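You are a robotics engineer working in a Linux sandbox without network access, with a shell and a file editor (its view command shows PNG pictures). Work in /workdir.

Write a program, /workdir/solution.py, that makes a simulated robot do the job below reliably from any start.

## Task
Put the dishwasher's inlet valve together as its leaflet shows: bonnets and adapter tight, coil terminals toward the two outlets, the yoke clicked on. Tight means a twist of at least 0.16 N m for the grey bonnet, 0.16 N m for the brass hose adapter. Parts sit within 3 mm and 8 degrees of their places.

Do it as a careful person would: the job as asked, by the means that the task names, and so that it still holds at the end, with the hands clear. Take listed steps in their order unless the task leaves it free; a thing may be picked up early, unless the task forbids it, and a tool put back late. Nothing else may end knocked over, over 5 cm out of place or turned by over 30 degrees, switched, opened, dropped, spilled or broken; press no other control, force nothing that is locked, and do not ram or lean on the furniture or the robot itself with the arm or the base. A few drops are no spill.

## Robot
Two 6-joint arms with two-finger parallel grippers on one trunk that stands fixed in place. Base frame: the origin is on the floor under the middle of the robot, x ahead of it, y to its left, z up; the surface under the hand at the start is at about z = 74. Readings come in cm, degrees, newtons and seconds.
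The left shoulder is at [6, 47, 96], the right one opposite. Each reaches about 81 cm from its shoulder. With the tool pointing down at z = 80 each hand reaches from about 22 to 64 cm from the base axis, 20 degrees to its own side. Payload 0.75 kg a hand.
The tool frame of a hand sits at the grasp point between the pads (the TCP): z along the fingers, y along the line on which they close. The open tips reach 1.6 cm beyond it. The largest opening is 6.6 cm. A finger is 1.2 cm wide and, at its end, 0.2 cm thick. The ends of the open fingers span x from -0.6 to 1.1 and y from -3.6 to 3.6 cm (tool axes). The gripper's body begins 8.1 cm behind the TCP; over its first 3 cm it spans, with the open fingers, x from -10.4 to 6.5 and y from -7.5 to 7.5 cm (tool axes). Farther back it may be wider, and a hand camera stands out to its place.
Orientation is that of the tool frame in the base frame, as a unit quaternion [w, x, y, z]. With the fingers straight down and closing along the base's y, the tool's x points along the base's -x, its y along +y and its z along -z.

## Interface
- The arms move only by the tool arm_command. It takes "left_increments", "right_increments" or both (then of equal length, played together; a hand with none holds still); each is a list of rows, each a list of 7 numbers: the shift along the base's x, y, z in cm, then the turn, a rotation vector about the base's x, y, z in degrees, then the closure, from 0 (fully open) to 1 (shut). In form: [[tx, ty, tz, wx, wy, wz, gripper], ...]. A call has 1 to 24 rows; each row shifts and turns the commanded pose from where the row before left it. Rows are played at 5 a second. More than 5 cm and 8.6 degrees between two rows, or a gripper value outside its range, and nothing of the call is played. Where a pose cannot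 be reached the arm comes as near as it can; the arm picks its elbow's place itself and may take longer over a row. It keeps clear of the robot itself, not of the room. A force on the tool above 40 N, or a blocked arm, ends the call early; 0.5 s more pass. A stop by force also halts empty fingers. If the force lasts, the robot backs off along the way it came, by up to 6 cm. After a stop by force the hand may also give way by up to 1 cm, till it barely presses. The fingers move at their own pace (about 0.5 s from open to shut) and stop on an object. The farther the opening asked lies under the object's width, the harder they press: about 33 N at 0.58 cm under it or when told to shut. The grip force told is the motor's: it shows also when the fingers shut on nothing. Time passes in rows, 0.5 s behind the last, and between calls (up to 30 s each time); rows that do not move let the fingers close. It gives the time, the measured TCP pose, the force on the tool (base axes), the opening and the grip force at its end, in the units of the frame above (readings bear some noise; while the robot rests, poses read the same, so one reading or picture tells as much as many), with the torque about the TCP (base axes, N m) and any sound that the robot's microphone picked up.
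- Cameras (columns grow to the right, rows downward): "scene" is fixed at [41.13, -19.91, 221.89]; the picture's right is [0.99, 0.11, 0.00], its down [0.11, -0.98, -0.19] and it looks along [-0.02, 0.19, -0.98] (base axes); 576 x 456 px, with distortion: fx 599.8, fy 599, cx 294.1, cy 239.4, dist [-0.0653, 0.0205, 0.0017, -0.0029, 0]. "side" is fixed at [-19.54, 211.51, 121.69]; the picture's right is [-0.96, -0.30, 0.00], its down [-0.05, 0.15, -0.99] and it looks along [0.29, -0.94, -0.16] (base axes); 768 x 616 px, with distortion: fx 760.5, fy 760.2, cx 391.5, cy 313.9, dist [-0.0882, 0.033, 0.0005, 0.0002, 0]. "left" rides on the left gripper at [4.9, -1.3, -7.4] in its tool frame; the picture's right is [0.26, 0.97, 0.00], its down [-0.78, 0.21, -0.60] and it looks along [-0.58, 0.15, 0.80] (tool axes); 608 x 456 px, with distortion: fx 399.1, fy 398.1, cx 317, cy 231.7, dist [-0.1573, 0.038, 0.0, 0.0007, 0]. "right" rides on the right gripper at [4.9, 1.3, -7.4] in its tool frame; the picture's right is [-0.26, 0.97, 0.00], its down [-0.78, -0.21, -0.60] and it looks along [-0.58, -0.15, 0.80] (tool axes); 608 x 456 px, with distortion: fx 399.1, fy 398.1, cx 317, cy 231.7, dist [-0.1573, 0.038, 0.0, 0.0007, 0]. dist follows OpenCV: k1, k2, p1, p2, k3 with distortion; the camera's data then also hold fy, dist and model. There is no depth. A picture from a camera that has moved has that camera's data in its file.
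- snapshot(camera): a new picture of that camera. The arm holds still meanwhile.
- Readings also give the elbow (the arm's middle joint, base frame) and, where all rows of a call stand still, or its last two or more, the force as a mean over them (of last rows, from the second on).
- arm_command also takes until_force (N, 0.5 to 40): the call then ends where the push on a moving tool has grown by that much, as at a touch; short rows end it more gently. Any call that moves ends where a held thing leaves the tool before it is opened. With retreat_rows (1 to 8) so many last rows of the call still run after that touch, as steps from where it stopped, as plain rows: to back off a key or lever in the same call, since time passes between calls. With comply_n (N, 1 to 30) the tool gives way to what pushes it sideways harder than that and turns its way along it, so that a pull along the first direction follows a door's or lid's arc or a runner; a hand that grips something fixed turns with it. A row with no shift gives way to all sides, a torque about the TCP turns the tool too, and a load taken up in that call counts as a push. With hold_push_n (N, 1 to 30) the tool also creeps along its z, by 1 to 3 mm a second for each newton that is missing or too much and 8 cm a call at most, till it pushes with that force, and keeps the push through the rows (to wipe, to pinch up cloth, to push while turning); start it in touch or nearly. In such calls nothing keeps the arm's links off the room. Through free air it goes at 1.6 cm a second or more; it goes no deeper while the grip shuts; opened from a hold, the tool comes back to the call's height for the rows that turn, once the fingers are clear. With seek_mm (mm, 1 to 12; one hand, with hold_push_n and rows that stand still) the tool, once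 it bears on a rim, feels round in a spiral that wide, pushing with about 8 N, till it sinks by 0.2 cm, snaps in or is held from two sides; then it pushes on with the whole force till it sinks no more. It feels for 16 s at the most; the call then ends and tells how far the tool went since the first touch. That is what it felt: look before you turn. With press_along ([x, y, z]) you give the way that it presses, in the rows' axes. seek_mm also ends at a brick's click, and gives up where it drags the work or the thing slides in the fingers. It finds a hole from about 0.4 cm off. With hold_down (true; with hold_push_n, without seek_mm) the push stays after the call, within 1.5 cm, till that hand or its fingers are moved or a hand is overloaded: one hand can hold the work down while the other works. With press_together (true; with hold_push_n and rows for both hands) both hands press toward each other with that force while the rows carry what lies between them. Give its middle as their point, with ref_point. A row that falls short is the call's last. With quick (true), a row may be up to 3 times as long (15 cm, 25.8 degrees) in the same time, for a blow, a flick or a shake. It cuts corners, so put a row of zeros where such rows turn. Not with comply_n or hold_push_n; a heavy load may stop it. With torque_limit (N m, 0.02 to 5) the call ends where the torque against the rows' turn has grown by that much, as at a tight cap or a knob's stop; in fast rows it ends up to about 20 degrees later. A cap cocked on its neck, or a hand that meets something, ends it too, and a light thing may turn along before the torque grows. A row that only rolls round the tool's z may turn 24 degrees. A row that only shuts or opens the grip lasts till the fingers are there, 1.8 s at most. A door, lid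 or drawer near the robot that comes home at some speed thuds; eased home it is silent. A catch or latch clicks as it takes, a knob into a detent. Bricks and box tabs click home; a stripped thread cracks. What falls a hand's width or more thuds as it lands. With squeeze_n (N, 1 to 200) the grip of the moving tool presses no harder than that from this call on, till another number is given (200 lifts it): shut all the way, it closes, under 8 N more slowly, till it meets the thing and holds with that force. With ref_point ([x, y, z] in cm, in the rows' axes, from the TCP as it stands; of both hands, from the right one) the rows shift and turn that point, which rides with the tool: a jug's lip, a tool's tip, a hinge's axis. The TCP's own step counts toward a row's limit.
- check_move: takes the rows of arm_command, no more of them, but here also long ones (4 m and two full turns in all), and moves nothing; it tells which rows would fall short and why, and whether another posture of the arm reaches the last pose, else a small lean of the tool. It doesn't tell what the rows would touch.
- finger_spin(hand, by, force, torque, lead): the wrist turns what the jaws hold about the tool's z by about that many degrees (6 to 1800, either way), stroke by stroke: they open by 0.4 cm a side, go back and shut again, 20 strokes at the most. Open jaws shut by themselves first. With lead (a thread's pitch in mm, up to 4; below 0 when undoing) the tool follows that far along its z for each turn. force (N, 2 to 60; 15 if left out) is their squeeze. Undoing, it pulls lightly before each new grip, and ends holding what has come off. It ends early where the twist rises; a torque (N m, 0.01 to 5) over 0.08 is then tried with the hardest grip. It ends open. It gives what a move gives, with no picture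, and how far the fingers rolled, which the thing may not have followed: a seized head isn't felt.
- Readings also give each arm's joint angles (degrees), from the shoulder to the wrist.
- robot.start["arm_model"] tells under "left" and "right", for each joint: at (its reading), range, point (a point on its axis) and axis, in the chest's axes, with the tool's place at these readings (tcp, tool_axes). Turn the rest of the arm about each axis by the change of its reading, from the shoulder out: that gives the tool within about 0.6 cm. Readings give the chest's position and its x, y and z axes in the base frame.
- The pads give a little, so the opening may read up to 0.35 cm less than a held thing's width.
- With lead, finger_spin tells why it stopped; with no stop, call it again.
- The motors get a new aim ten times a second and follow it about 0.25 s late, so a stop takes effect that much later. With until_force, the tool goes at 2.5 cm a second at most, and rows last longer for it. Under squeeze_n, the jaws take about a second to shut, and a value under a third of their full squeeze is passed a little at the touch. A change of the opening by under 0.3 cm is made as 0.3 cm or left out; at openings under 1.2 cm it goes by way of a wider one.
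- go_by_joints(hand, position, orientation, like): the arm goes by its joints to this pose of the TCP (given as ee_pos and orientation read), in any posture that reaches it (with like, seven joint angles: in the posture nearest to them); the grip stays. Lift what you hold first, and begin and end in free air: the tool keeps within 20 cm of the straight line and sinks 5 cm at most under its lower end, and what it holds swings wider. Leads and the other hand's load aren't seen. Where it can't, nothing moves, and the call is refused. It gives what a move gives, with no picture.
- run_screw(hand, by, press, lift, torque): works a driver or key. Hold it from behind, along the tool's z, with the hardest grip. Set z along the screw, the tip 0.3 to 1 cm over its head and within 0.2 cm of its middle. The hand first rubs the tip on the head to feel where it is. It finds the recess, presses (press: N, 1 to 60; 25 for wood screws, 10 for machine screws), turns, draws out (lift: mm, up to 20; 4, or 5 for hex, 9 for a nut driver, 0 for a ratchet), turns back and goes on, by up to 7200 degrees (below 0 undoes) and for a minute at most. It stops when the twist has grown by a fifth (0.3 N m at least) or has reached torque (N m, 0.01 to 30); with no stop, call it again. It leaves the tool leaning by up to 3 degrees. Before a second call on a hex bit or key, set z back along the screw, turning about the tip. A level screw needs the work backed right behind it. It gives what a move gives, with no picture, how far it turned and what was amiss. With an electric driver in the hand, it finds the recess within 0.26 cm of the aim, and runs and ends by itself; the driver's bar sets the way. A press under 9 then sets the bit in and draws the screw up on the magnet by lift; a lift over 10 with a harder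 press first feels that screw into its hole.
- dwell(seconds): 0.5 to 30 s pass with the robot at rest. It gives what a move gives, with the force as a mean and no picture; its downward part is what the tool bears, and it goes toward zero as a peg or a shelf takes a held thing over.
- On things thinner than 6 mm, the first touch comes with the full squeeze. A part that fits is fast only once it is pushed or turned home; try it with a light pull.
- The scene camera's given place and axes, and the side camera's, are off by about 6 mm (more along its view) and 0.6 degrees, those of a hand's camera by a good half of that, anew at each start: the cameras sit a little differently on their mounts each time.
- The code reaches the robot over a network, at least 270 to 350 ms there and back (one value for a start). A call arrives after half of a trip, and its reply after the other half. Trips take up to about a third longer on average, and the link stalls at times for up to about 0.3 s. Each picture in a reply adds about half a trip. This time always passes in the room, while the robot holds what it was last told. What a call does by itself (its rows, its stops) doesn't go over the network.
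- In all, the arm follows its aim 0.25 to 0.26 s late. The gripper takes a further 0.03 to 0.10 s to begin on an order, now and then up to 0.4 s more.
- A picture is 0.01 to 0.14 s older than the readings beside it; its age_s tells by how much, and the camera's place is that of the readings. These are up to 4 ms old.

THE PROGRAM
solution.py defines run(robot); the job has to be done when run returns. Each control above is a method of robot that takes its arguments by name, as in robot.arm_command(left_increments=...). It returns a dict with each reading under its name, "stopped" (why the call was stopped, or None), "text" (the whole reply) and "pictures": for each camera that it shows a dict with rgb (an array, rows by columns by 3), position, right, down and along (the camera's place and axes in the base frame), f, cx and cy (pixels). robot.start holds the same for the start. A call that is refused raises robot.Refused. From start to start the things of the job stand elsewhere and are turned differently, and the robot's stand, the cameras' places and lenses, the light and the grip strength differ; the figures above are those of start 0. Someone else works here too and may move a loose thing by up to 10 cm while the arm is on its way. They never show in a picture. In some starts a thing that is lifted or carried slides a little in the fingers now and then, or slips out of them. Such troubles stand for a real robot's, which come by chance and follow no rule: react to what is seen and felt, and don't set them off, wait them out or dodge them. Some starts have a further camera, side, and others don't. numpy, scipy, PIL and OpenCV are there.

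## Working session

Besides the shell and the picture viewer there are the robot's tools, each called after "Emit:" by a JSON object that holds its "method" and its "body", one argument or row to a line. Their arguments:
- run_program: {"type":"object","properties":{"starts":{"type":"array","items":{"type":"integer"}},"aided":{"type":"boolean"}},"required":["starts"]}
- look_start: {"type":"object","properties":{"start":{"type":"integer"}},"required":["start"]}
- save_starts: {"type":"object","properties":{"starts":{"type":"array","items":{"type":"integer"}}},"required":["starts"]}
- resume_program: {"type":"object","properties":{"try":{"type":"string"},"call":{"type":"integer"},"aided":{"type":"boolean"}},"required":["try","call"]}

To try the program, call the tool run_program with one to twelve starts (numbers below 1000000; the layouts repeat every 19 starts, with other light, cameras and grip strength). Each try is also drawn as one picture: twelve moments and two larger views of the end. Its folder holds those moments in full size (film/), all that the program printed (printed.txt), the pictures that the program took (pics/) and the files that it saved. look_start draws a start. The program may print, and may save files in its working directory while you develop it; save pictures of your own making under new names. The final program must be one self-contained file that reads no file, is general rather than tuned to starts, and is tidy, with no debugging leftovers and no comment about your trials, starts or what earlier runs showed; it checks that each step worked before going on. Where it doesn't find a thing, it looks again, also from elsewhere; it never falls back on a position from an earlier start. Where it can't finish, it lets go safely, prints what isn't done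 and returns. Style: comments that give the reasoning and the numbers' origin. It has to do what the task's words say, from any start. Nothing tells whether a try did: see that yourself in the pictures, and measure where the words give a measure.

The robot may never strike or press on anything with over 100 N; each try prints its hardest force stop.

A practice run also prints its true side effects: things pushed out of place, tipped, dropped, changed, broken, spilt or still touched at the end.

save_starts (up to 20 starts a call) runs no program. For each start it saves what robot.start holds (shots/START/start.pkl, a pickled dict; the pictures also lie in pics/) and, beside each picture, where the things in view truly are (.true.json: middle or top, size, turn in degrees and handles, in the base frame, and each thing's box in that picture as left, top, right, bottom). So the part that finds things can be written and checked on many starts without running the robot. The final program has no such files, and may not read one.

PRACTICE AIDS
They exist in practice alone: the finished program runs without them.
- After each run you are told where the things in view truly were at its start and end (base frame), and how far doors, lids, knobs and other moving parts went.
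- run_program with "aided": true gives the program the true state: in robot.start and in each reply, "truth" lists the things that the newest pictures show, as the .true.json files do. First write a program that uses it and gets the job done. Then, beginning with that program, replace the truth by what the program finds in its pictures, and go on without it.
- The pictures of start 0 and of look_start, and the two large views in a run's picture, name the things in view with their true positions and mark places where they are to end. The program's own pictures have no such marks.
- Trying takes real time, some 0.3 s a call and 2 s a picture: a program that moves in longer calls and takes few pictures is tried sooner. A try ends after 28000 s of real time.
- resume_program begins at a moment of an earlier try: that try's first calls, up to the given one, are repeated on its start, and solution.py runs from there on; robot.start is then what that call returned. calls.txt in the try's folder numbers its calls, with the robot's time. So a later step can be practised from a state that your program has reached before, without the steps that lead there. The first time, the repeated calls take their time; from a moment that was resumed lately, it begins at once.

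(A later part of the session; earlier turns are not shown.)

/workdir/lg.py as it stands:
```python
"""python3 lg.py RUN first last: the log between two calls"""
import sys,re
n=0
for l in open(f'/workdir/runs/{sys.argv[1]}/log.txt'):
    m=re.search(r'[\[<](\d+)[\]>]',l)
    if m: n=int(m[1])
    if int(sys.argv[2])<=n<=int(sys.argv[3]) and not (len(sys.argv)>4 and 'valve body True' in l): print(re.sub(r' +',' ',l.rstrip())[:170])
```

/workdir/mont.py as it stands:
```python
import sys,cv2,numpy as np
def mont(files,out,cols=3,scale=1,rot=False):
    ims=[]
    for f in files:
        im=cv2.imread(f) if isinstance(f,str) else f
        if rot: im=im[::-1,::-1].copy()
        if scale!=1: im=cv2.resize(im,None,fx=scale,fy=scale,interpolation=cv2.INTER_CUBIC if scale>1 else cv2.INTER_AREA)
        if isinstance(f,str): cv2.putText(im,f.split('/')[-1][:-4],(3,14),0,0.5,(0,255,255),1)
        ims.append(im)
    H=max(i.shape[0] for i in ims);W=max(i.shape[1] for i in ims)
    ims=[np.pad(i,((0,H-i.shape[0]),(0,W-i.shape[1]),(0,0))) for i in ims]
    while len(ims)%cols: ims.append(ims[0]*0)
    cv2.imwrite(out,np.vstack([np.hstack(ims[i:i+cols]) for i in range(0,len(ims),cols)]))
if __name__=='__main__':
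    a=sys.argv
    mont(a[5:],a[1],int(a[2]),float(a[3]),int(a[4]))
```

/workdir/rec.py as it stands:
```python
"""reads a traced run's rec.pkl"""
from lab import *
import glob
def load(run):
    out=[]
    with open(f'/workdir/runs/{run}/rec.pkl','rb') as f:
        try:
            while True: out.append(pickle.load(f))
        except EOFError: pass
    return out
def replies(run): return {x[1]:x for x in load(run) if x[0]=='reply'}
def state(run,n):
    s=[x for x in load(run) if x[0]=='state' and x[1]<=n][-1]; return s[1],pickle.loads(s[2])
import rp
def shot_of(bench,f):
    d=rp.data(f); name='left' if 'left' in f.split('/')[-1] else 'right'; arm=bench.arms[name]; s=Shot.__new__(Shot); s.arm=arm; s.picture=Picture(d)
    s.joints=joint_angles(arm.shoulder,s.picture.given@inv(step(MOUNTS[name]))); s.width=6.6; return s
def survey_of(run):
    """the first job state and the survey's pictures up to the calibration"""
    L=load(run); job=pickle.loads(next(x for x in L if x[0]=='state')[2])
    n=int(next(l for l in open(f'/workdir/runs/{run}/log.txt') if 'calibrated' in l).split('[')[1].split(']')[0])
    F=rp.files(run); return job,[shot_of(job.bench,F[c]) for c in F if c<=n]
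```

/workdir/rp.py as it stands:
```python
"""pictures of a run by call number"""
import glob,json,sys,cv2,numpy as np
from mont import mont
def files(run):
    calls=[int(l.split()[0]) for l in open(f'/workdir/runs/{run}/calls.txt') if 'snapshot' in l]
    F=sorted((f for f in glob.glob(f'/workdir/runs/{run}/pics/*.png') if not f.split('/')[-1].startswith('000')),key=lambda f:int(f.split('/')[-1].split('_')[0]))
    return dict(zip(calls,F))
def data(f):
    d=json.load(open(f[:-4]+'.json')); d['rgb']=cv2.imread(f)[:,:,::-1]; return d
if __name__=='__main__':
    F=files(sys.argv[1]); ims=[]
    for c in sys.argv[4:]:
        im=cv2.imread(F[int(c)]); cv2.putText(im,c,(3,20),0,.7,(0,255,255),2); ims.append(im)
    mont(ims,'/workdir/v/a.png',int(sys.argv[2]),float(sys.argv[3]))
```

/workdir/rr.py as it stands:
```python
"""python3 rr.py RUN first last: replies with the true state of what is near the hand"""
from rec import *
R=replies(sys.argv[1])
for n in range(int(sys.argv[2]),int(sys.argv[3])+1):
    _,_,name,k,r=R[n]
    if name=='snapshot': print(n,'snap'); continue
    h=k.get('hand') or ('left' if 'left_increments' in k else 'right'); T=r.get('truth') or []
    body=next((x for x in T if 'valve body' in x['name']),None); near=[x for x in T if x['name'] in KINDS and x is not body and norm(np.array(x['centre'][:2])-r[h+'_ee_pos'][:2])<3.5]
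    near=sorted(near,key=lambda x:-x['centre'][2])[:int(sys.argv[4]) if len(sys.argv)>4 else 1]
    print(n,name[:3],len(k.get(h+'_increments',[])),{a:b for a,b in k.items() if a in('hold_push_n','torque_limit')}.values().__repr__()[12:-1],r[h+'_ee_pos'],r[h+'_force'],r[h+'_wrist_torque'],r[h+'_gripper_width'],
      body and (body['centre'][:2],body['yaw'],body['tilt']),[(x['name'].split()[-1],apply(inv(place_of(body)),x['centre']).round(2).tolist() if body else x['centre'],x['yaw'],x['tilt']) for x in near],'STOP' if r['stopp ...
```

```bash
cd /workdir && python3 lg.py 050_start60 866 890 | cut -c1-190; python3 rr.py 050_start60 877 886 2| cut -c1-260; rm -f v/a.png; python3 rp.py 050_start60 3 0.7 874 877 883 $(python3 -c "
from rp import *
print(*[c for c in files('050_start60') if c>883][:3])")
```

```text
 [866] blue coil True s0.72v1.03 d [-0.3 0.4 0. ] err[ 4.2 -2.7 -0.3] tilt 1/0
 [866] to insert
 [868] valve body True s0.92v0.48 d [ 0.1 0.1 -0. ] err[ 3.9 -3.6 -0. ] tilt 0/0
 [868] blue coil True s0.69v1.03 d [-0.2 0. 0. ] err[ 4.1 -3.3 1.1] tilt 1/1
 [873] aimed [-0.8 1.1 0.1]
 [874] valve body True s0.91v0.47 d [ 0. 0. -0.] err[ 3.9 -3.6 -0. ] tilt 0/0
 [874] blue coil True s0.67v1.03 d [-0.3 0.2 -2.2] err[ 3.6 -3.7 1.7] tilt 2/1
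 [876] aimed [-0.4 -0. 0. ]
 [877] valve body True s0.89v0.47 d [ 0. 0. -0.] err[ 3.9 -3.6 -0. ] tilt 0/0
 [877] blue coil True s0.68v1.05 d [ 0.1 0.1 -0. ] err[ 3.4 -3.7 1.8] tilt 1/3
 [879] down 4.4 [12.1 -3.8 19.1] F [ 2.9 0. 14.1] true [-2.81 -1.84 8.1 ] t52 y2 body[38.6, 8.7] 71.0
 [879] inserted [-3.02 -1.26 6.66] true [-2.81 -1.84 8.1 ] t52 y2 body[38.6, 8.7] 71.0
 <880> left hand out of reach, approached as far as the arm can: row 1 (row 1: the arm can't take that pose from this posture; short by 0.0 cm and 3.0 degrees)
 [883] valve body True s0.24v0.50 s0.81v0.59 d [-6. 1.8 -0.1] err[ 3.9 -3.8 -0.1] tilt 0/0
 [883] blue coil True s0.44v1.05 s0.33v1.00 d [ 0.9 0.4 -1.2] err[-233.4 -15.8 44.6] tilt 1/180
== [883] t=2640 done blue coil [-2.94 -0.01 4.51] true [ 5.9 -22.85 1.5 ] t180 y103 body[38.6, 8.8] 71.0
 [883] to grip orange coil right at [ 35.95 -19.64 75.5 ] tilt 0 pitch 0
 [888] orange coil True s0.86v1.11 d [-0.6 -0.1 0.3] err[ 3.9 -3.7 0.3] tilt 1/0
 [890] aimed [-0.5 -0.8 0.1]
877 snap
878 arm 24 [] [40.24, 5.73, 83.53] [2.9, -1.0, 15.1] [0.22, 0.04, 0.09] 3.53 ([38.6, 8.7], 71.0, 0) [('coil', [-2.81, -1.84, 8.2], 73.0, 52), ('plunger', [-2.9, -0.07, 5.6], 95.0, 0)] 
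879 arm 1 [] [40.25, 5.73, 83.5] [2.9, 0.0, 14.1] [0.14, 0.02, 0.09] 3.53 ([38.6, 8.7], 71.0, 0) [('coil', [-2.81, -1.84, 8.1], 73.0, 52), ('plunger', [-2.9, -0.07, 5.6], 95.0, 0)] 
880 arm 1 [] [40.19, 5.74, 83.45] [-0.2, -0.4, -0.4] [-0.03, -0.01, 0.04] 4.72 ([38.6, 8.8], 71.0, 0) [('plunger', [-3.02, -0.01, 5.6], 95.0, 0), ('bonnet', [-3.02, -0.01, 5.6], -134.0, 0)] 
881 go_ 0 [] [40.2, 5.77, 83.45] [-0.9, 2.2, 1.0] [-0.06, -0.03, -0.02] 4.72 ([38.6, 8.8], 71.0, 0) [('plunger', [-3.02, -0.01, 5.6], 95.0, 0), ('bonnet', [-3.02, -0.01, 5.6], -134.0, 0)] 
882 arm 8 [] [40.1, 5.85, 87.0] [0.0, 0.2, -4.6] [-0.08, -0.01, -0.04] 4.72 ([38.6, 8.8], 71.0, 0) [('plunger', [-3.02, -0.01, 5.6], 95.0, 0), ('bonnet', [-3.02, -0.01, 5.6], -134.0, 0)] 
883 snap
884 arm 24 [] [40.39, 43.97, 99.08] [5.4, -2.0, 1.7] [0.04, -0.05, -0.1] 4.72 ([38.6, 8.8], 71.0, 0) [] 
885 arm 12 [] [31.3, 50.4, 102.09] [2.1, -0.5, -0.4] [0.08, -0.1, -0.08] 4.72 ([38.6, 8.8], 71.0, 0) [] 
886 arm 20 [] [35.68, -19.96, 81.88] [-3.1, -4.5, 1.1] [-0.03, 0.12, -0.08] 6.61 ([38.6, 8.8], 71.0, 0) [('coil', [-27.58, -4.87, 1.5], -175.0, 0)] 
```

View /workdir/v/a.png

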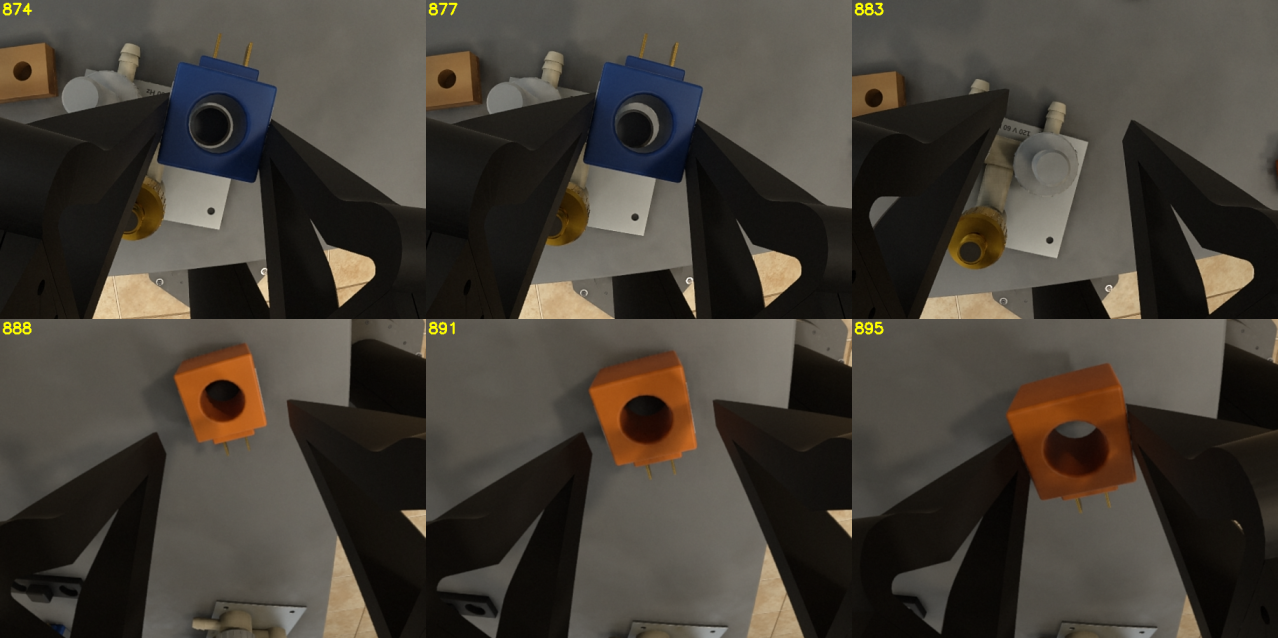

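```bash
cd /workdir && cat src/h_find.py
```

```text
# ----------------------------------------------------------------------------
# Finding things
# ----------------------------------------------------------------------------
CELL = 0.25
PLAN = np.moveaxis(np.mgrid[17:80:CELL, -38:48:CELL, TABLE:TABLE + 1], 0, -1)[:, :, 0]  # what the hands can reach


def covered(picture, solids):
    """Which pixels some solids cover; they are given as (shape, place in the camera's frame)."""
    mask = np.zeros(picture.rgb.shape[:2], np.uint8)
    for shape, place in solids:
        for hull in shape.hulls:
            local = apply(place, hull)
            local = local[local[:, 2] > 0.7 * np.linalg.norm(local[:, :2], axis=1)]
            if len(local):
                cv2.fillConvexPoly(mask, cv2.convexHull(picture.project(local).astype(np.int32)), 1)
    return mask


def grown(mask, pixels):
    return cv2.dilate(mask, np.ones((2 * pixels + 1,) * 2)) > 0


def leaflet_place(shots):
    """The middle of the leaflet's foot line, which is a long step from the grey table to white card; or None."""
    steps, counts = np.zeros((2, *PLAN.shape[:2]), np.float32)
    for shot in shots:
        seen = shot.sees(PLAN)
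        level = np.log(shot.picture.sample(cv2.blur(shot.picture.rgb, (3, 3)).min(2), shot.pixels(PLAN)) + 5.0)
        both = seen[4:] & seen[:-4]
        steps[2:-2] += both * np.clip((level[4:] - level[:-4]) / 0.3, -1, 1)
        counts[2:-2] += both
    # The edge of the robot's own dark platform makes such a step too, but the leaflet stands behind the parts.
    steps *= (PLAN[..., 0] > LEAFLET_NEAREST) / np.maximum(counts, 1)
    best, place = 0.5, None
    for yaw in np.arange(-30, 30.1, 1.0):
        along = np.arange(-LEAFLET_WIDTH / 2, LEAFLET_WIDTH / 2, CELL)[:, None] * toward(yaw + 90)[:2] / CELL
        line = np.zeros((len(along) + 1,) * 2, np.float32)
        line[tuple(np.round(along + len(along) // 2).astype(int).T)] = 1 / len(along)
        scores = cv2.filter2D(steps, -1, line, borderType=cv2.BORDER_CONSTANT)
        if scores.max() > best:
            # The white face begins about 6 mm behind the card's lower edge.
            best, place = scores.max(), pose(PLAN.reshape(-1, 3)[scores.argmax()], rot(yaw * Z)) @ shift(-0.6)
    return place


class Search:
    """The search for one lost thing in one picture."""

    def __init__(self, bench, shot, thing):
        self.shot, self.picture, self.kind = shot, shot.picture, thing.kind
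        self.others = shot.in_front(bench.solids() + bench.leaflets)
        self.riders = [(other.shape, other.local) for other in bench.things if other.parent is thing]
        self.free = ~grown(covered(self.picture, self.others), 5)
        self.painted = self.picture.painted(self.kind.colour) & self.free
        self.grey = self.picture.painted(GREY)
        self.edges = self.picture.any_edge * self.free
        self.askew = np.sqrt(bench.belief.spread(shot, None).diagonal()[3:].max())  # how far the camera may be off

    def in_front(self, place):
        return self.others + [(shape, place @ local) for shape, local in self.riders]

    def spots(self):
        """Where there are edges in the thing's colour with plain table around them, as (how clearly, point)."""
        points = PLAN + 1.5 * Z
        pixels = self.shot.pixels(points)
        seen = self.shot.faces(points) & self.picture.inside(pixels)
        own, others = (self.picture.sample(self.edges * mask, pixels) * seen / np.float32(255)
                       for mask in (self.painted, ~self.painted))
        scale = min(self.kind.radius, 0.8 * self.kind.size) / CELL
        blobs = cv2.GaussianBlur(own, (0, 0), 0.55 * scale) - cv2.GaussianBlur(own + others / 2, (0, 0), 1.5 * scale)
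        peaks = seen & (blobs > 0.06) & (blobs == cv2.dilate(blobs, np.ones((2 * int(scale) + 1,) * 2)))
        return list(zip(blobs[peaks], points[peaks]))

    def guesses(self, spot):
        """Places near a spot where the outline fits well: the best of each rest, and the best in other turns."""
        shot, kind, back = self.shot, self.kind, inv(self.shot.camera)
        per_cm, pixel = self.picture.focal[0] / norm(apply(back, spot)), shot.pixels(spot)
        stride = int(kind.radius * per_cm / 35) + 1
        reach = int((1.0 + 0.3 * kind.radius) * per_cm / stride)
        found = {}
        for number, (rest, _) in enumerate(kind.rests):
            height = apply(rest, kind.middle)[2]
            for yaw in np.arange(0, 360 / len(kind.spins) if abs(rest[2, 2]) > 0.99 else 360, 7.5):
                stance = shift(z=-height) @ turn(yaw * Z) @ rest
                place = back @ pose(shot.on_level(pixel, TABLE + height)) @ stance
                _, _, pixels, normals, weights = self.picture.outline(kind.shape, place, self.in_front(place))
                if len(pixels) < 12:
                    continue
                scores = self.picture.best_shifts(pixels, normals, weights, reach, stride)
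                moved = (np.array(np.unravel_index(scores.argmax(), scores.shape))[::-1] - reach) * stride
                if scores.max() > found.get((number, yaw // 90), (0,))[0]:
                    found[number, yaw // 90] = (scores.max(), number,
                                                pose(shot.on_level(pixel + moved, TABLE + height)) @ stance)
        ranked = sorted(found.values(), key=lambda guess: -guess[0])
        return [place for rank, (score, number, place) in enumerate(ranked) if score > ranked[0][0] - 0.15
                and sum(other[1] == number for other in ranked[:rank]) < 1 + 2 * (number == 0 or rank < 3)]

    def fit(self, place):
        axes = adjoint(inv(place) @ pose(apply(place, self.kind.middle)))
        sigma = np.array([0.15, 0.15, 0, 0, 0, 4]) + self.askew * np.array([0.05, 0.05, 0.3, 1, 1, 0])
        place = inv(self.shot.camera) @ place
        return match(self.picture, self.kind.shape, place, axes @ np.diag(sigma ** 2) @ axes.T, self.in_front(place))

    def rate(self, place):
        """How well a place is borne out (0 to 1), and by how many points of the outline.

        The outline has to lie on edges, hold the thing's colour and have plain grey table around it.
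        """
        seen = self.fit(place)
        mask = covered(self.picture, [(self.kind.shape, seen.place)])
        around = self.free & grown(mask, 12) & ~grown(mask, 4)
        colour = np.sum(self.painted & (mask > 0)) / (mask.sum() + 1)
        clutter, foreign = (each[around].sum() / (around.sum() + 1) for each in (self.edges / 255, ~self.grey))
        doubt = max(clutter - 0.3, 0) + 0.5 * np.clip(foreign - 0.2, 0, 0.5)
        return seen.support * min(colour / 0.5, 1) - doubt, seen.points


def likeliest(guesses, searches):
    """The guess that some pictures bear out best: (mean rating, place)."""
    best = (-np.inf, 0, None)
    for place in guesses:
        ratings, points = np.transpose([search.rate(place) for search in searches])
        # Each point on an edge speaks for a guess and each one off against it; a slight edge to the upright one.
        evidence = np.sum((ratings - 0.4) * points) + (place[2, 2] > 0.9) * 0.04 * points.sum()
        if evidence > best[0]:
            best = (evidence, np.average(ratings, weights=points + 1), place)
    return best[1:]


# Directions spread evenly over a ball, along a spiral that advances by the golden angle.
BALL = np.array([np.sqrt(1 - z * z) * toward(137.508 * k) + z * Z for k, z in enumerate(np.linspace(-1, 1, 200))])


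@functools.lru_cache(maxsize=None)
def sketches(kind):
    """For each direction of BALL, 48 points of the outline seen from there: (place from the middle, tangent)."""
    rows = []
    for eye in kind.middle + 20 * BALL:
        points, tangents, weights = kind.shape.edges(eye)
        sums = np.cumsum(weights * ~kind.shape.hides(eye, points))
        chosen = np.searchsorted(sums, np.linspace(0.01, 0.99, 48) * sums[-1])
        rows.append(np.c_[points - kind.middle, tangents][chosen])
    return np.array(rows)


class ValveSearch:
    """The search in one picture for a part that has fallen on the valve, where it may lie anyhow."""

    def __init__(self, bench, shot, thing):
        self.shot, self.picture, self.kind = shot, shot.picture, thing.kind
        self.others = shot.in_front(bench.solids(thing))
        self.free = ~grown(covered(self.picture, self.others[:1]), 5)
        self.painted = self.picture.painted(self.kind.colour) & self.free
        known = np.zeros_like(self.picture.edge_maps())
        for shape, place in self.others[1:]:
            _, _, pixels, normals, _ = self.picture.outline(shape, place, self.others)
            u, v = pixels.astype(int).T
            known[(direction_bins(normals) + [[-1], [0], [1]]) % 8, v, u] = 1
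        strange = [(edges > 180) & self.free & ~grown(mask, 5) for edges, mask in zip(self.picture.edge_maps(), known)]
        self.gaps = [cv2.distanceTransform(np.uint8(~edges), cv2.DIST_L2, 3) for edges in strange]

    def indices(self, points):
        """Rows and columns of points in the camera's frame."""
        pixels = self.picture.project(points).astype(int)
        return pixels[..., 1].clip(0, self.picture.height - 1), pixels[..., 0].clip(0, self.picture.width - 1)

    def colour_around(self, points):
        return cv2.blur(np.float32(self.painted), (25, 25))[self.indices(apply(inv(self.shot.camera), points))]

    @functools.lru_cache(maxsize=3)
    def nearness(self, blur):
        """For each direction, how much nearer each pixel is to an edge that no known thing explains than others are."""
        maps = [np.exp(-gaps / np.float32(blur)) for gaps in self.gaps]
        return np.array([each - 0.7 * cv2.blur(each, (45, 45)) for each in maps])

    def merits(self, turns, middles, blur):
        """A quick rating of many poses, by strange edges within about `blur` pixels of the outline and by colour."""
        back = inv(self.shot.camera)
        turns, middles = back[:3, :3] @ turns, apply(back, middles)[:, None]
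        sketch = sketches(self.kind)[np.argmin((middles @ turns)[:, 0] @ BALL.T, 1)]
        points, tangents = (sketch[..., k:k + 3] @ turns.swapaxes(1, 2) for k in (0, 3))
        bins = direction_bins(np.cross(middles + points, tangents))
        return (self.nearness(blur)[(bins, *self.indices(middles + points))].mean(1)
                + 0.3 * self.painted[self.indices(middles + 0.7 * points[:, ::3])].mean(1))

    def fit(self, place, cov):
        return match(self.picture, self.kind.shape, inv(self.shot.camera) @ place, cov, self.others)

    def rate(self, place):
        """How well a place is borne out (0 to 1), and by how many points of the outline."""
        seen = self.fit(place, np.diag(np.square([0.02, 0.02, 0.02, 0.5, 0.5, 0.5])))
        points = self.picture.outline(self.kind.shape, seen.place, self.others)[1]
        colour = self.painted[self.indices(apply(seen.place, 0.8 * points + 0.2 * self.kind.middle))]
        return seen.support * min(colour.sum() / (len(colour) + 1) / 0.4, 1), seen.points


def lodged_guesses(bench, kind, searches):
    """Poses on the valve that some pictures suggest. Many random ones climb uphill, and ever fewer are kept."""
    random = np.random.default_rng(0)
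    middles = apply(bench.body.pose, random.uniform((-9, -7, 0.5), (9, 10, 11), (30000, 3)))
    gaps = np.min([shape.distance(apply(inv(place), middles)) for shape, place in bench.solids()], 0)
    colour = np.mean([search.colour_around(middles) for search in searches], 0)
    odds = (gaps > 0) * (gaps < kind.radius) * (colour ** 3 + 1e-4)
    middles = random.choice(middles, 60000, p=odds / odds.sum()) + random.normal(0, 0.25, (60000, 3))
    turns = Rotation.from_quat(random.normal(size=(60000, 4))).as_matrix()[:, None]
    middles = middles[:, None]
    for count, blur in ((2000, 8), (1000, 8), (500, 5), (250, 5), (120, 3), (60, 3), (60, 2), (60, 2)):
        merits = np.concatenate([sum(search.merits(*batch, blur) for search in searches) for batch in zip(
            np.array_split(turns.reshape(-1, 3, 3), 30), np.array_split(middles.reshape(-1, 3), 30))])
        merits = merits.reshape(len(turns), -1)
        kept = np.argsort(-merits.max(1))[:count]
        turns, middles = (each[kept, merits[kept].argmax(1), None] for each in (turns, middles))
        steps = random.normal(0, blur, (count, 20, 6)) * (np.arange(20) > 0)[:, None]
        tilts = Rotation.from_rotvec(steps[..., 3:].reshape(-1, 3) * 1.3, degrees=True).as_matrix()
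        turns, middles = tilts.reshape(-1, 20, 3, 3) @ turns, middles + 0.035 * steps[..., :3]
    guesses = []
    for turned, middle in zip(turns[:, 0], middles[:, 0]):
        place = pose(middle, turned) @ pose(-kind.middle)
        if all(np.abs(apply(inv(other) @ place @ spin, kind.points[::9]) - kind.points[::9]).max() > 0.8
               for other in guesses for spin in kind.spins):
            guesses.append(place)
    return guesses[:10]


def on_plate(kind, place, rest):
    """The pose nearest to a given one in which a part would have one of its rests on the body's plate."""
    up = max((rest[2, :3] @ spin[:3, :3] for spin in kind.spins), key=lambda up: up @ place[2, :3])
    middle = (*apply(place, kind.middle)[:2], TABLE + PLATE_TOP + apply(rest, kind.middle)[2])
    return pose(middle, swing(place[:3, :3] @ up, Z) @ place[:3, :3]) @ pose(-kind.middle)


def settled(place, searches, sigma=(0.15, 0.15, 0.15, 5, 5, 5)):
    """A rough place, fitted to one picture after the other; `sigma` is its doubt in the base's axes."""
    axes = adjoint(inv(place) @ pose(apply(place, searches[0].kind.middle)))
    for scale in (1, 0.4):
        cov = axes @ np.diag(np.square(np.multiply(scale, sigma))) @ axes.T
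        for search in searches:
            seen = search.fit(place, cov)
            place, cov = search.shot.camera @ seen.place, inv(inv(cov) + seen.information / 10)
    return place


class Finder:
    def __init__(self, bench):
        self.bench = bench
        self.sides = []  # (point, direction) of the views so far

    def shoot(self, point, distance, arm=None):
        """A picture of a point, from another side than the last ones."""
        arm = arm or self.bench.carrier or self.bench.nearest_arm(point)
        self.bench.park(busy=arm)
        earlier = [side for other, side in self.sides[-12:] if norm(other - point) < 6]
        self.sides.append((point, self.bench.face(arm, point, distance, earlier)))
        return Shot(arm)

    def sweep(self, start, distance):
        """Yields pictures till all that the hands can reach has been in view, working outward from a point."""
        cells = PLAN[20:-30:12, 28:-16:12].reshape(-1, 3) + Z
        while len(cells):
            first = np.linalg.norm(cells - start, axis=1).argmin()
            target = cells[np.linalg.norm(cells - cells[first], axis=1) < 0.4 * distance].mean(0)
            cells = np.delete(cells, first, 0)
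            try:
                shot = self.shoot(target, distance)
            except NoWay:
                continue
            near = np.linalg.norm(cells - shot.camera[:3, 3], axis=1) < 1.35 * distance
            cells = cells[~(near & shot.sees(cells, margin=25) & shot.sees(cells + 2 * Z) & shot.sees(cells - Z))]
            yield shot

    def candidates(self, thing, shots, witnesses=()):
        """Yields (guesses, the searches that bear the best of them out, that one) for the spots in some pictures."""
        searches = [Search(self.bench, shot, thing) for shot in [*shots, *witnesses]]
        spots = [(clarity, spot, search) for search in searches[:len(shots)] for clarity, spot in search.spots()]
        for _, spot, search in sorted(spots, key=lambda row: -row[0])[:8 + 2 * len(shots)]:
            guesses = search.guesses(spot)
            rating, place = likeliest(guesses, [search])
            if rating > 0.42:
                # Pictures agree on a place only once the arms are calibrated.
                points = apply(place, thing.kind.points[::4])
                panel = [search] + [other for other in searches if other is not search and search.askew < 1
                                    and other.shot.faces(points).all()
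                                    and other.shot.sees(points, self.bench.solids()).mean() > 0.9][:3]
                rating, place = likeliest(guesses, panel)
                if rating > 0.42:
                    yield guesses, panel, place

    def confirm(self, thing, guesses, panel, place):
        """Looks closely at a candidate, from up to three sides. Returns its place if it is borne out, else None."""
        for look in range(3):
            middle = apply(place, thing.kind.middle)
            panel.append(Search(self.bench, self.shoot(middle, 15 + thing.kind.radius), thing))
            guesses += panel[-1].guesses(middle)
            rating, place = likeliest(guesses, panel)
            closely = panel[-1].rate(place)[0]
            if rating < 0.36 or closely < 0.25:
                return None
            # From one side, a stray edge or two may pass for a fallen part.
            if rating > 0.47 and closely > 0.38 and place[2, 2] > 0.9:
                return place
        return place if rating > 0.42 else None

    def find(self, thing, shots, witnesses=()):
        """Finds a lost thing in some pictures and makes sure of it. True if that worked."""
        for guesses, panel, place in self.candidates(thing, shots, witnesses):
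            with contextlib.suppress(NoWay):
                if (place := self.confirm(thing, guesses, panel, place)) is not None:
                    thing.put(place, 1.0)
                    for search in panel[::-1]:
                        seen = search.fit(place)
                        if seen.support > thing.kind.least_support:
                            self.bench.belief.update(thing, search.shot, seen.place, seen.information)
                    return True
        return False

    def search_table(self, thing, distance):
        """Looks for a lost thing where it was, then farther and farther around. True if it is found."""
        shots = []
        for shot in self.sweep(thing.middle, distance):
            if self.find(thing, [shot], shots[-3:]):
                return True
            shots = [*shots[-3:], shot]
        return False

    def search_valve(self, part, seat):
        """Looks from three sides for a lost part in, on or beside the valve. True if it is found."""
        bench, body, kind = self.bench, self.bench.body, part.kind
        if part is body or not kind.grips:
            return False
        shots = [self.shoot(apply(body.pose, (0, 1.5, 4)), 23) for _ in range(3)]
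        for shot in shots:
            bench.expect(shot, body)
        searches = [ValveSearch(bench, shot, part) for shot in shots]
        rough = lodged_guesses(bench, kind, searches)
        guesses = [settled(on_plate(kind, place, rest), searches, (0.3, 0.3, 0.03, 1, 1, 8))
                   for place in rough[:4] for rest, _ in kind.rests]
        if kind is seat.kind:
            rough += [body.pose @ shift(*seat.at, height) for height in (seat.free, seat.home)]
        guesses += [settled(place, searches) for place in rough]
        # It has to rest on something, and within nothing.
        rating, place = likeliest([place for place in guesses if -0.25 < bench.gap(apply(place, kind.points)) < 0.4
                                   and apply(place, kind.points)[:, 2].min() > TABLE - 0.2], searches)
        if rating < 0.5:  # the valve's own edges lend up to about 0.4 to a part that isn't there
            return self.find(part, shots)
        part.lodge(body, inv(body.pose) @ place)
        return True

    def search(self, thing, seat):
        """Looks for a lost thing: first where it is likeliest, then everywhere, then all over from closer by."""
        return (self.bench.by_valve(thing) and self.search_valve(thing, seat) or self.search_table(thing, 27)
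                or self.search_valve(thing, seat) or self.search_table(thing, 20))

    def calibrate(self, body):
        """Views the body from all sides with each hand, which gives the arms' errors. Returns the pictures."""
        bench, belief, prior, sightings, shots = self.bench, self.bench.belief, self.bench.belief.cov.copy(), [], []
        for arm, distance in itertools.product(bench.arms.values(), (27, 25, 23, 21, 20, 19, 18)):
            shot = self.shoot(body.middle, distance, arm)
            if not any(other.arm is arm for other in shots):
                # The fingers tell how the camera sits on the hand.
                seen = match(shot.picture, finger_shape(shot.width), inv(arm.camera.local),
                             belief.spread(arm.tool, arm.camera))
                sightings.append((arm.tool, arm.camera, seen.place, seen.information))
                belief.update(*sightings[-1])
            shots.append(shot)
            seen = bench.measure(shot, body, np.zeros(6))
            if seen.support > 0.55:
                sightings.append((body, shot, seen.place, seen.information))
                belief.update(*sightings[-1])
        # The first updates were linearised far from the truth, so all are made again from where they ended.
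        for _ in range(3):
            belief.cov = prior.copy()
            for sighting in sightings:
                belief.update(*sighting)
        if len(sightings) < len(shots) or max(belief.surprise(*sighting) for sighting in sightings) > 6:
            raise Trouble("the views of the valve body don't agree")
        return shots

    def survey(self):
        """Finds the body, calibrates the arms on it, and finds the leaflet and the parts."""
        bench, body = self.bench, self.bench.body
        for arm in bench.arms.values():
            arm.go_by_joints(arm.tool.joints_for(parking(arm)))
        shots = list(self.sweep(np.array([30, 40, TABLE]), 30))
        place = next((search.shot.camera @ search.fit(place).place
                      for _, (search,), place in self.candidates(body, shots) if search.rate(place)[0] > 0.55), None)
        if place is None:
            raise Trouble("the valve body is nowhere to be seen")
        body.put(shift(*place[:2, 3], TABLE) @ turn(heading(place[:3, 0]) * Z), 5.0)
        shots += self.calibrate(body)
        place = leaflet_place(shots)
        if place is None:
            raise Trouble("the leaflet is nowhere to be seen")
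        # The next bench's leaflet stands to the right of this one, a little farther back.
        bench.leaflets = [(leaflet_shape(LEAFLET_WIDTH), place),
                          (leaflet_shape(60), pose(place[:3, 3] + (2, -30 - LEAFLET_WIDTH / 2, 0)))]
        for thing in bench.things:
            if thing.lost:
                self.find(thing, shots)
```

```bash
cd /workdir && sed -n '/^class Picture/,$p' src/b_vision.py
```

```text
class Picture:
    """A camera picture with its lens."""

    def __init__(self, data):
        self.rgb = np.ascontiguousarray(data["rgb"])
        self.height, self.width = self.rgb.shape[:2]
        self.focal = np.array([data["f"], data.get("fy", data["f"])])
        self.centre = np.array([data["cx"], data["cy"]])
        self.dist = np.array(data.get("dist", np.zeros(5)), float)
        self.given = pose(data["position"], Rotation.from_matrix(
            np.c_[data["right"], data["down"], data["along"]]).as_matrix())

    @functools.lru_cache(maxsize=5)  # many pictures are kept, but few are worked on at a time
    def gradients(self):
        """Gradients to the right and downward in three planes, as multiples of the picture's grain."""
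        # Brightness and two colour differences; shadows leave no edge in the latter, so they count more.
        mix = np.array([[0.33, 0.34, 0.33], [0.8, -0.8, 0.0], [0.4, 0.4, -0.8]], np.float32)
        planes = cv2.GaussianBlur(cv2.transform(self.rgb.astype(np.float32), mix), (0, 0), 0.7)
        planes[..., 1:] = cv2.GaussianBlur(planes[..., 1:], (0, 0), 0.7)
        du, dv = (cv2.Scharr(planes, -1, k, 1 - k, scale=1 / 32) for k in (1, 0))
        # Most of a picture is plain, so the median gradient measures the grain.
        grain = float(np.median(np.linalg.norm(du[::3, ::3], axis=2))) + 0.15
        return du / grain, dv / grain

    def project(self, points):
        """Pixels of points given in the camera's frame."""
        points = np.asarray(points, float)
        xy = np.clip(points[..., :2] / np.maximum(points[..., 2:], 0.1), -1.5, 1.5)
        x, y = xy[..., 0], xy[..., 1]
        k1, k2, p1, p2, k3 = self.dist
        r2 = x * x + y * y
        scale = 1 + r2 * (k1 + r2 * (k2 + r2 * k3))
        return self.centre + self.focal * np.stack([x * scale + 2 * p1 * x * y + p2 * (r2 + 2 * x * x),
                                                    y * scale + 2 * p2 * x * y + p1 * (r2 + 2 * y * y)], -1)

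    def rays(self, pixels):
        pixels = np.asarray(pixels, float)
        rays = np.concatenate([(pixels - self.centre) / self.focal, np.ones(pixels.shape[:-1] + (1,))], -1)
        for _ in range(10):
            rays[..., :2] += (pixels - self.project(rays)) / self.focal
        return rays

    def inside(self, pixels, margin=3):
        return np.all((pixels > margin) & (pixels < (self.width - 1 - margin, self.height - 1 - margin)), -1)

    @staticmethod
    def sample(image, pixels):
        return cv2.remap(image, pixels.astype(np.float32), None, cv2.INTER_LINEAR, borderMode=cv2.BORDER_REPLICATE)

    def strength(self, pixels, normals):
        """How strong an edge with the given normal is at each pixel (one row of pixels to a normal)."""
        along = normals[:, None, ::-1] * (1, -1)
        du, dv = (sum(self.sample(g, pixels + k * along) for k in (-1.2, 0, 1.2)) / 3 for g in self.gradients())
        nu, nv = normals[:, None, :1], normals[:, None, 1:]
        across, askew = np.sum((du * nu + dv * nv) ** 2, 2), np.sum((du * nv - dv * nu) ** 2, 2)
        return np.sqrt(np.maximum(across - 2 * askew, 0))

    def nearest_edges(self, pixels, normals, reach):
        """For each pixel the offset along its normal to the likeliest edge, and that edge's quality (0 to 1)."""
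        pitch = 0.5 if reach < 5 else 1.0
        offsets = np.arange(-reach - pitch, reach + 1.5 * pitch, pitch)
        s = self.strength(pixels[:, None] + offsets[:, None] * normals[:, None], normals)
        before, here, after = s[:, :-2], s[:, 1:-1], s[:, 2:]
        merit = ((here > before) & (here >= after)) * np.sqrt(np.clip(here - 2, 0, 30))
        merit *= np.exp(-(offsets[1:-1] / reach) ** 2)
        rows, best = np.arange(len(s)), merit.argmax(1)
        before, here, after = before[rows, best], here[rows, best], after[rows, best]
        fine = (after - before) / np.maximum(4 * here - 2 * before - 2 * after, 1e-6)
        return offsets[best + 1] + pitch * fine.clip(-1, 1), (merit[rows, best] > 0) * np.clip((here - 2) / 4, 0, 1)

    @functools.lru_cache(maxsize=8)
    def edge_maps(self):
        """For each of eight normal directions, how near to a clear edge of that direction each pixel is (0 to 255)."""
        du, dv = self.gradients()
        uu, uv, vv = (np.sum(a * b, 2) for a, b in ((du, du), (du, dv), (dv, dv)))
        maps = []
        for angle in np.arange(8) * 22.5:
            c, s, _ = toward(angle)
            across = np.float32(c * c) * uu + np.float32(2 * c * s) * uv + np.float32(s * s) * vv
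            level = np.sqrt(np.maximum(across - 5 * (uu + vv - across), 0))
            level = cv2.dilate(np.clip(level / 4 - 0.5, 0, 1), np.ones((3, 3)))
            maps.append((255 * cv2.GaussianBlur(level, (0, 0), 1.0)).astype(np.uint8))
        return np.array(maps)

    def any_edge(self):
        return self.edge_maps().max(0)

    def best_shifts(self, pixels, normals, weights, reach, stride=1):
        """The mean match of an outline for each shift of up to `reach` strides (rows, columns).

        With longer strides, the edges are thickened to suit.
        """
        pixels, span = np.round(pixels).astype(int), 2 * reach * stride + 1
        low, size = pixels.min(0), np.ptp(pixels, axis=0) + span
        crop = np.c_[np.eye(2), reach * stride - low]
        pen = np.ones((2 * stride - 1,) * 2)
        maps = [cv2.dilate(cv2.warpAffine(edges, crop, tuple(size), flags=cv2.INTER_NEAREST), pen)
                for edges in self.edge_maps()]
        total = np.zeros((2 * reach + 1,) * 2, np.float32)
        for (u, v), k, weight in zip(pixels - low, direction_bins(normals), weights):
            total += np.float32(weight) * maps[k][v:v + span:stride, u:u + span:stride]
        return total / (255 * weights.sum())

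    def painted(self, colour):
        """Which pixels have a colour, given as ranges of hue, saturation and brightness (that of the table is 1)."""
        hsv = cv2.cvtColor(cv2.blur(self.rgb, (3, 3)).astype(np.float32), cv2.COLOR_RGB2HSV)
        hsv[..., 0] = (hsv[..., 0] + 30) % 360 - 30
        hsv[..., 2] /= np.median(hsv[:self.height // 2:4, ::4, 2])
        return cv2.inRange(hsv, *np.transpose(colour).astype(float)) > 0

    def outline(self, shape, place, others=()):
        """The visible edge points of a shape at `place` in the camera's frame.

        `others` lists (shape, place) of what may stand in front. Returns the points' indices, the points
        in the shape's frame, their pixels, their normals in the picture and their weights.
        """
        eye = inv(place)[:3, 3]
        points, tangents, weights = shape.edges(eye)
        seen = apply(place, points)
        pixels = self.project(seen)
        keep = np.flatnonzero(self.inside(pixels) & (seen[:, 2] > 1) & (weights > 0))
        for other, other_place in [(shape, place), *others]:
            if len(keep):
                back = inv(other_place)
                keep = keep[~other.hides(back[:3, 3], apply(back, seen[keep]))]
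        along = self.project(seen[keep] + 0.01 * tangents[keep] @ place[:3, :3].T) - pixels[keep]
        normals = along[:, ::-1] * (1, -1) / (np.linalg.norm(along, axis=1, keepdims=True) + 1e-9)
        return keep, points[keep], pixels[keep], normals, weights[keep]

    def slopes(self, place, points, normals):
        """Pixels moved along the normals for each cm and degree that the shape moves in its own frame."""
        seen = apply(place, points)
        base = self.project(seen)
        by_shift = np.stack([np.sum((self.project(seen + 0.01 * axis) - base) * normals, 1) * 100
                             for axis in place[:3, :3].T], 1)
        return np.c_[by_shift, np.radians(np.cross(points, by_shift))]


def robust(residuals, scale):
    """Tukey's weights."""
    return np.clip(1 - (residuals / scale) ** 2, 0, 1) ** 2


def rough_match(picture, shape, place, cov, others):
    """The likeliest change of a place that is too vague for the nearest edges to be the right ones.

    The outline is slid about as a whole, for a few values of what else changes it most (as a rule its turn).
    """
    _, points, _, normals, _ = picture.outline(shape, place, others)
    middle = np.tile(points.mean(0), (2, 1))
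    gain, slopes = picture.slopes(place, middle, np.eye(2)), picture.slopes(place, points, normals)
    scatter = gain @ cov @ gain.T + np.eye(2)
    by_shift = cov @ gain.T @ inv(scatter)
    remaining = cov - by_shift @ gain @ cov
    root = np.linalg.cholesky(remaining + 1e-8 * np.eye(6))
    _, sizes, modes = np.linalg.svd(slopes @ root, full_matrices=False)
    mode, count = root @ modes[0], min(int(1.2 * sizes[0] / np.sqrt(len(points))), 20)
    reach = int(min(3 * np.sqrt(scatter.diagonal().max()) + 2, 90))
    shifts = np.stack(np.meshgrid(*[np.arange(-reach, reach + 1)] * 2), -1)
    unlikely = np.sum(shifts @ inv(scatter) * shifts, 2)
    best = (-np.inf, np.zeros(6), np.zeros(2))
    for sigmas in np.arange(-count, count + 1) * 2.5 / (count + 0.5):
        _, _, pixels, normals, weights = picture.outline(shape, place @ step(sigmas * mode), others)
        if len(pixels) < 8:
            continue
        merit = picture.best_shifts(pixels, normals, weights, reach) - 0.006 * (unlikely + sigmas ** 2)
        if merit.max() > best[0]:
            best = (merit.max(), sigmas * mode, shifts.reshape(-1, 2)[merit.argmax()])
    _, change, moved = best
    aim = picture.project(apply(place @ step(change), middle[0])) + moved
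    for _ in range(3):
        change = change + by_shift @ (aim - picture.project(apply(place @ step(change), middle[0])))
    return change


def reading_noise(place):
    """Covariance that the unsteadiness of a camera's read pose (0.15 mm, 0.04 degrees) gives to a place seen."""
    carry = adjoint(inv(place))
    return carry @ np.diag(np.square([0.015] * 3 + [0.04] * 3)) @ carry.T


# place: in the camera's frame. support: the share of the visible outline that lies on edges.
# in_view: the visible share of the outline. points: how many of its points that is.
Match = collections.namedtuple("Match", "place information support in_view points")


def match(picture, shape, place, cov, others=()):
    """Fits a shape to a picture, from a first guess of its place in the camera's frame with covariance `cov`."""
    eye = inv(place)[:3, 3]
    points, _, weights = shape.edges(eye)
    free = min(weights[~shape.hides(eye, points)].sum(), 150)  # of a large thing, a part is as good as all
    _, points, pixels, normals, weights = picture.outline(shape, place, others)
    if len(points) < 8:
        return Match(place, np.zeros((6, 6)), 0.0, 0.0, 0.0)
    slopes = picture.slopes(place, points, normals)
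    doubt = np.sqrt(np.sum(slopes @ cov * slopes, 1))
    change = rough_match(picture, shape, place, cov, others) if doubt.max() > 2 else np.zeros(6)
    for reach in [r for r in (8, 6, 4.5, 3.5) if r < doubt.max()] + [2.5, 2, 2]:
        here = place @ step(change)
        _, points, pixels, normals, weights = picture.outline(shape, here, others)
        if len(points) < 8:
            return Match(place, np.zeros((6, 6)), 0.0, 0.0, 0.0)
        offsets, quality = picture.nearest_edges(pixels, normals, reach)
        slopes = picture.slopes(here, points, normals)
        wanted = offsets + slopes @ change
        for scale in (1.5, 1.0, 0.7, 0.6):
            # An edge is good to a third of the reach, or 0.7 pixels in the last rounds.
            trust = weights * quality * robust(wanted - slopes @ change, scale * reach) / (reach / 3) ** 2
            information = slopes.T @ (slopes * trust[:, None])
            change = cov @ np.linalg.solve(np.eye(6) + information @ cov, slopes.T @ (trust * wanted))
    support = np.sum(weights * quality * robust(wanted - slopes @ change, 2.0)) / weights.sum()
    # Errors of the model and of shading are shared by neighbouring points: count them as 20 at the most.
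    information *= min(1.0, 20 / max(support * weights.sum(), 1))
    information = np.linalg.solve(np.eye(6) + information @ reading_noise(place), information)
    return Match(place @ step(change), information, support, weights.sum() / max(free, 1e-6), weights.sum())
```

```bash
cd /workdir; ls; wc -l src/*.py; cat build.sh; cat dev_solution.py
```

```text
__pycache__
bias.py
bm.py
body.par
build.sh
cal0.py
calib.pkl
collect.py
dev.py
dev_solution.py
ed.py
exp.py
exp2.py
exp3.py
exp4.py
fb.py
ff.py
fitbody.py
fitfing.py
fitparts.py
fl.py
fp.py
fq.py
fv.py
jest.py
kin.py
lab.py
lagan.py
layouts.py
lg.py
lt.py
mont.py
offcal.py
pics
pl.py
plungers.pkl
plungers2.pkl
ps.py
rb.py
rec.py
red.py
rp.py
rr.py
runs
shapes_dev.py
shots
solution.py
src
start0
stats.py
strikes.py
surveys
sv.py
t.py
t2.py
tips.py
tools.py
v
work.py
    95 src/a_geom.py
   379 src/b_vision.py
    98 src/c_belief.py
    75 src/d_kin.py
   261 src/e_parts.py
   238 src/f_arm.py
   256 src/g_bench.py
   401 src/h_find.py
   317 src/i_plan.py
   269 src/j_job.py
   197 src/k_run.py
  2586 total
cd /workdir; cat src/*.py > work.py
import os; os.environ['OPENBLAS_NUM_THREADS']='1'
import sys; sys.path.insert(0,'/workdir')
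from lab import main as run
```

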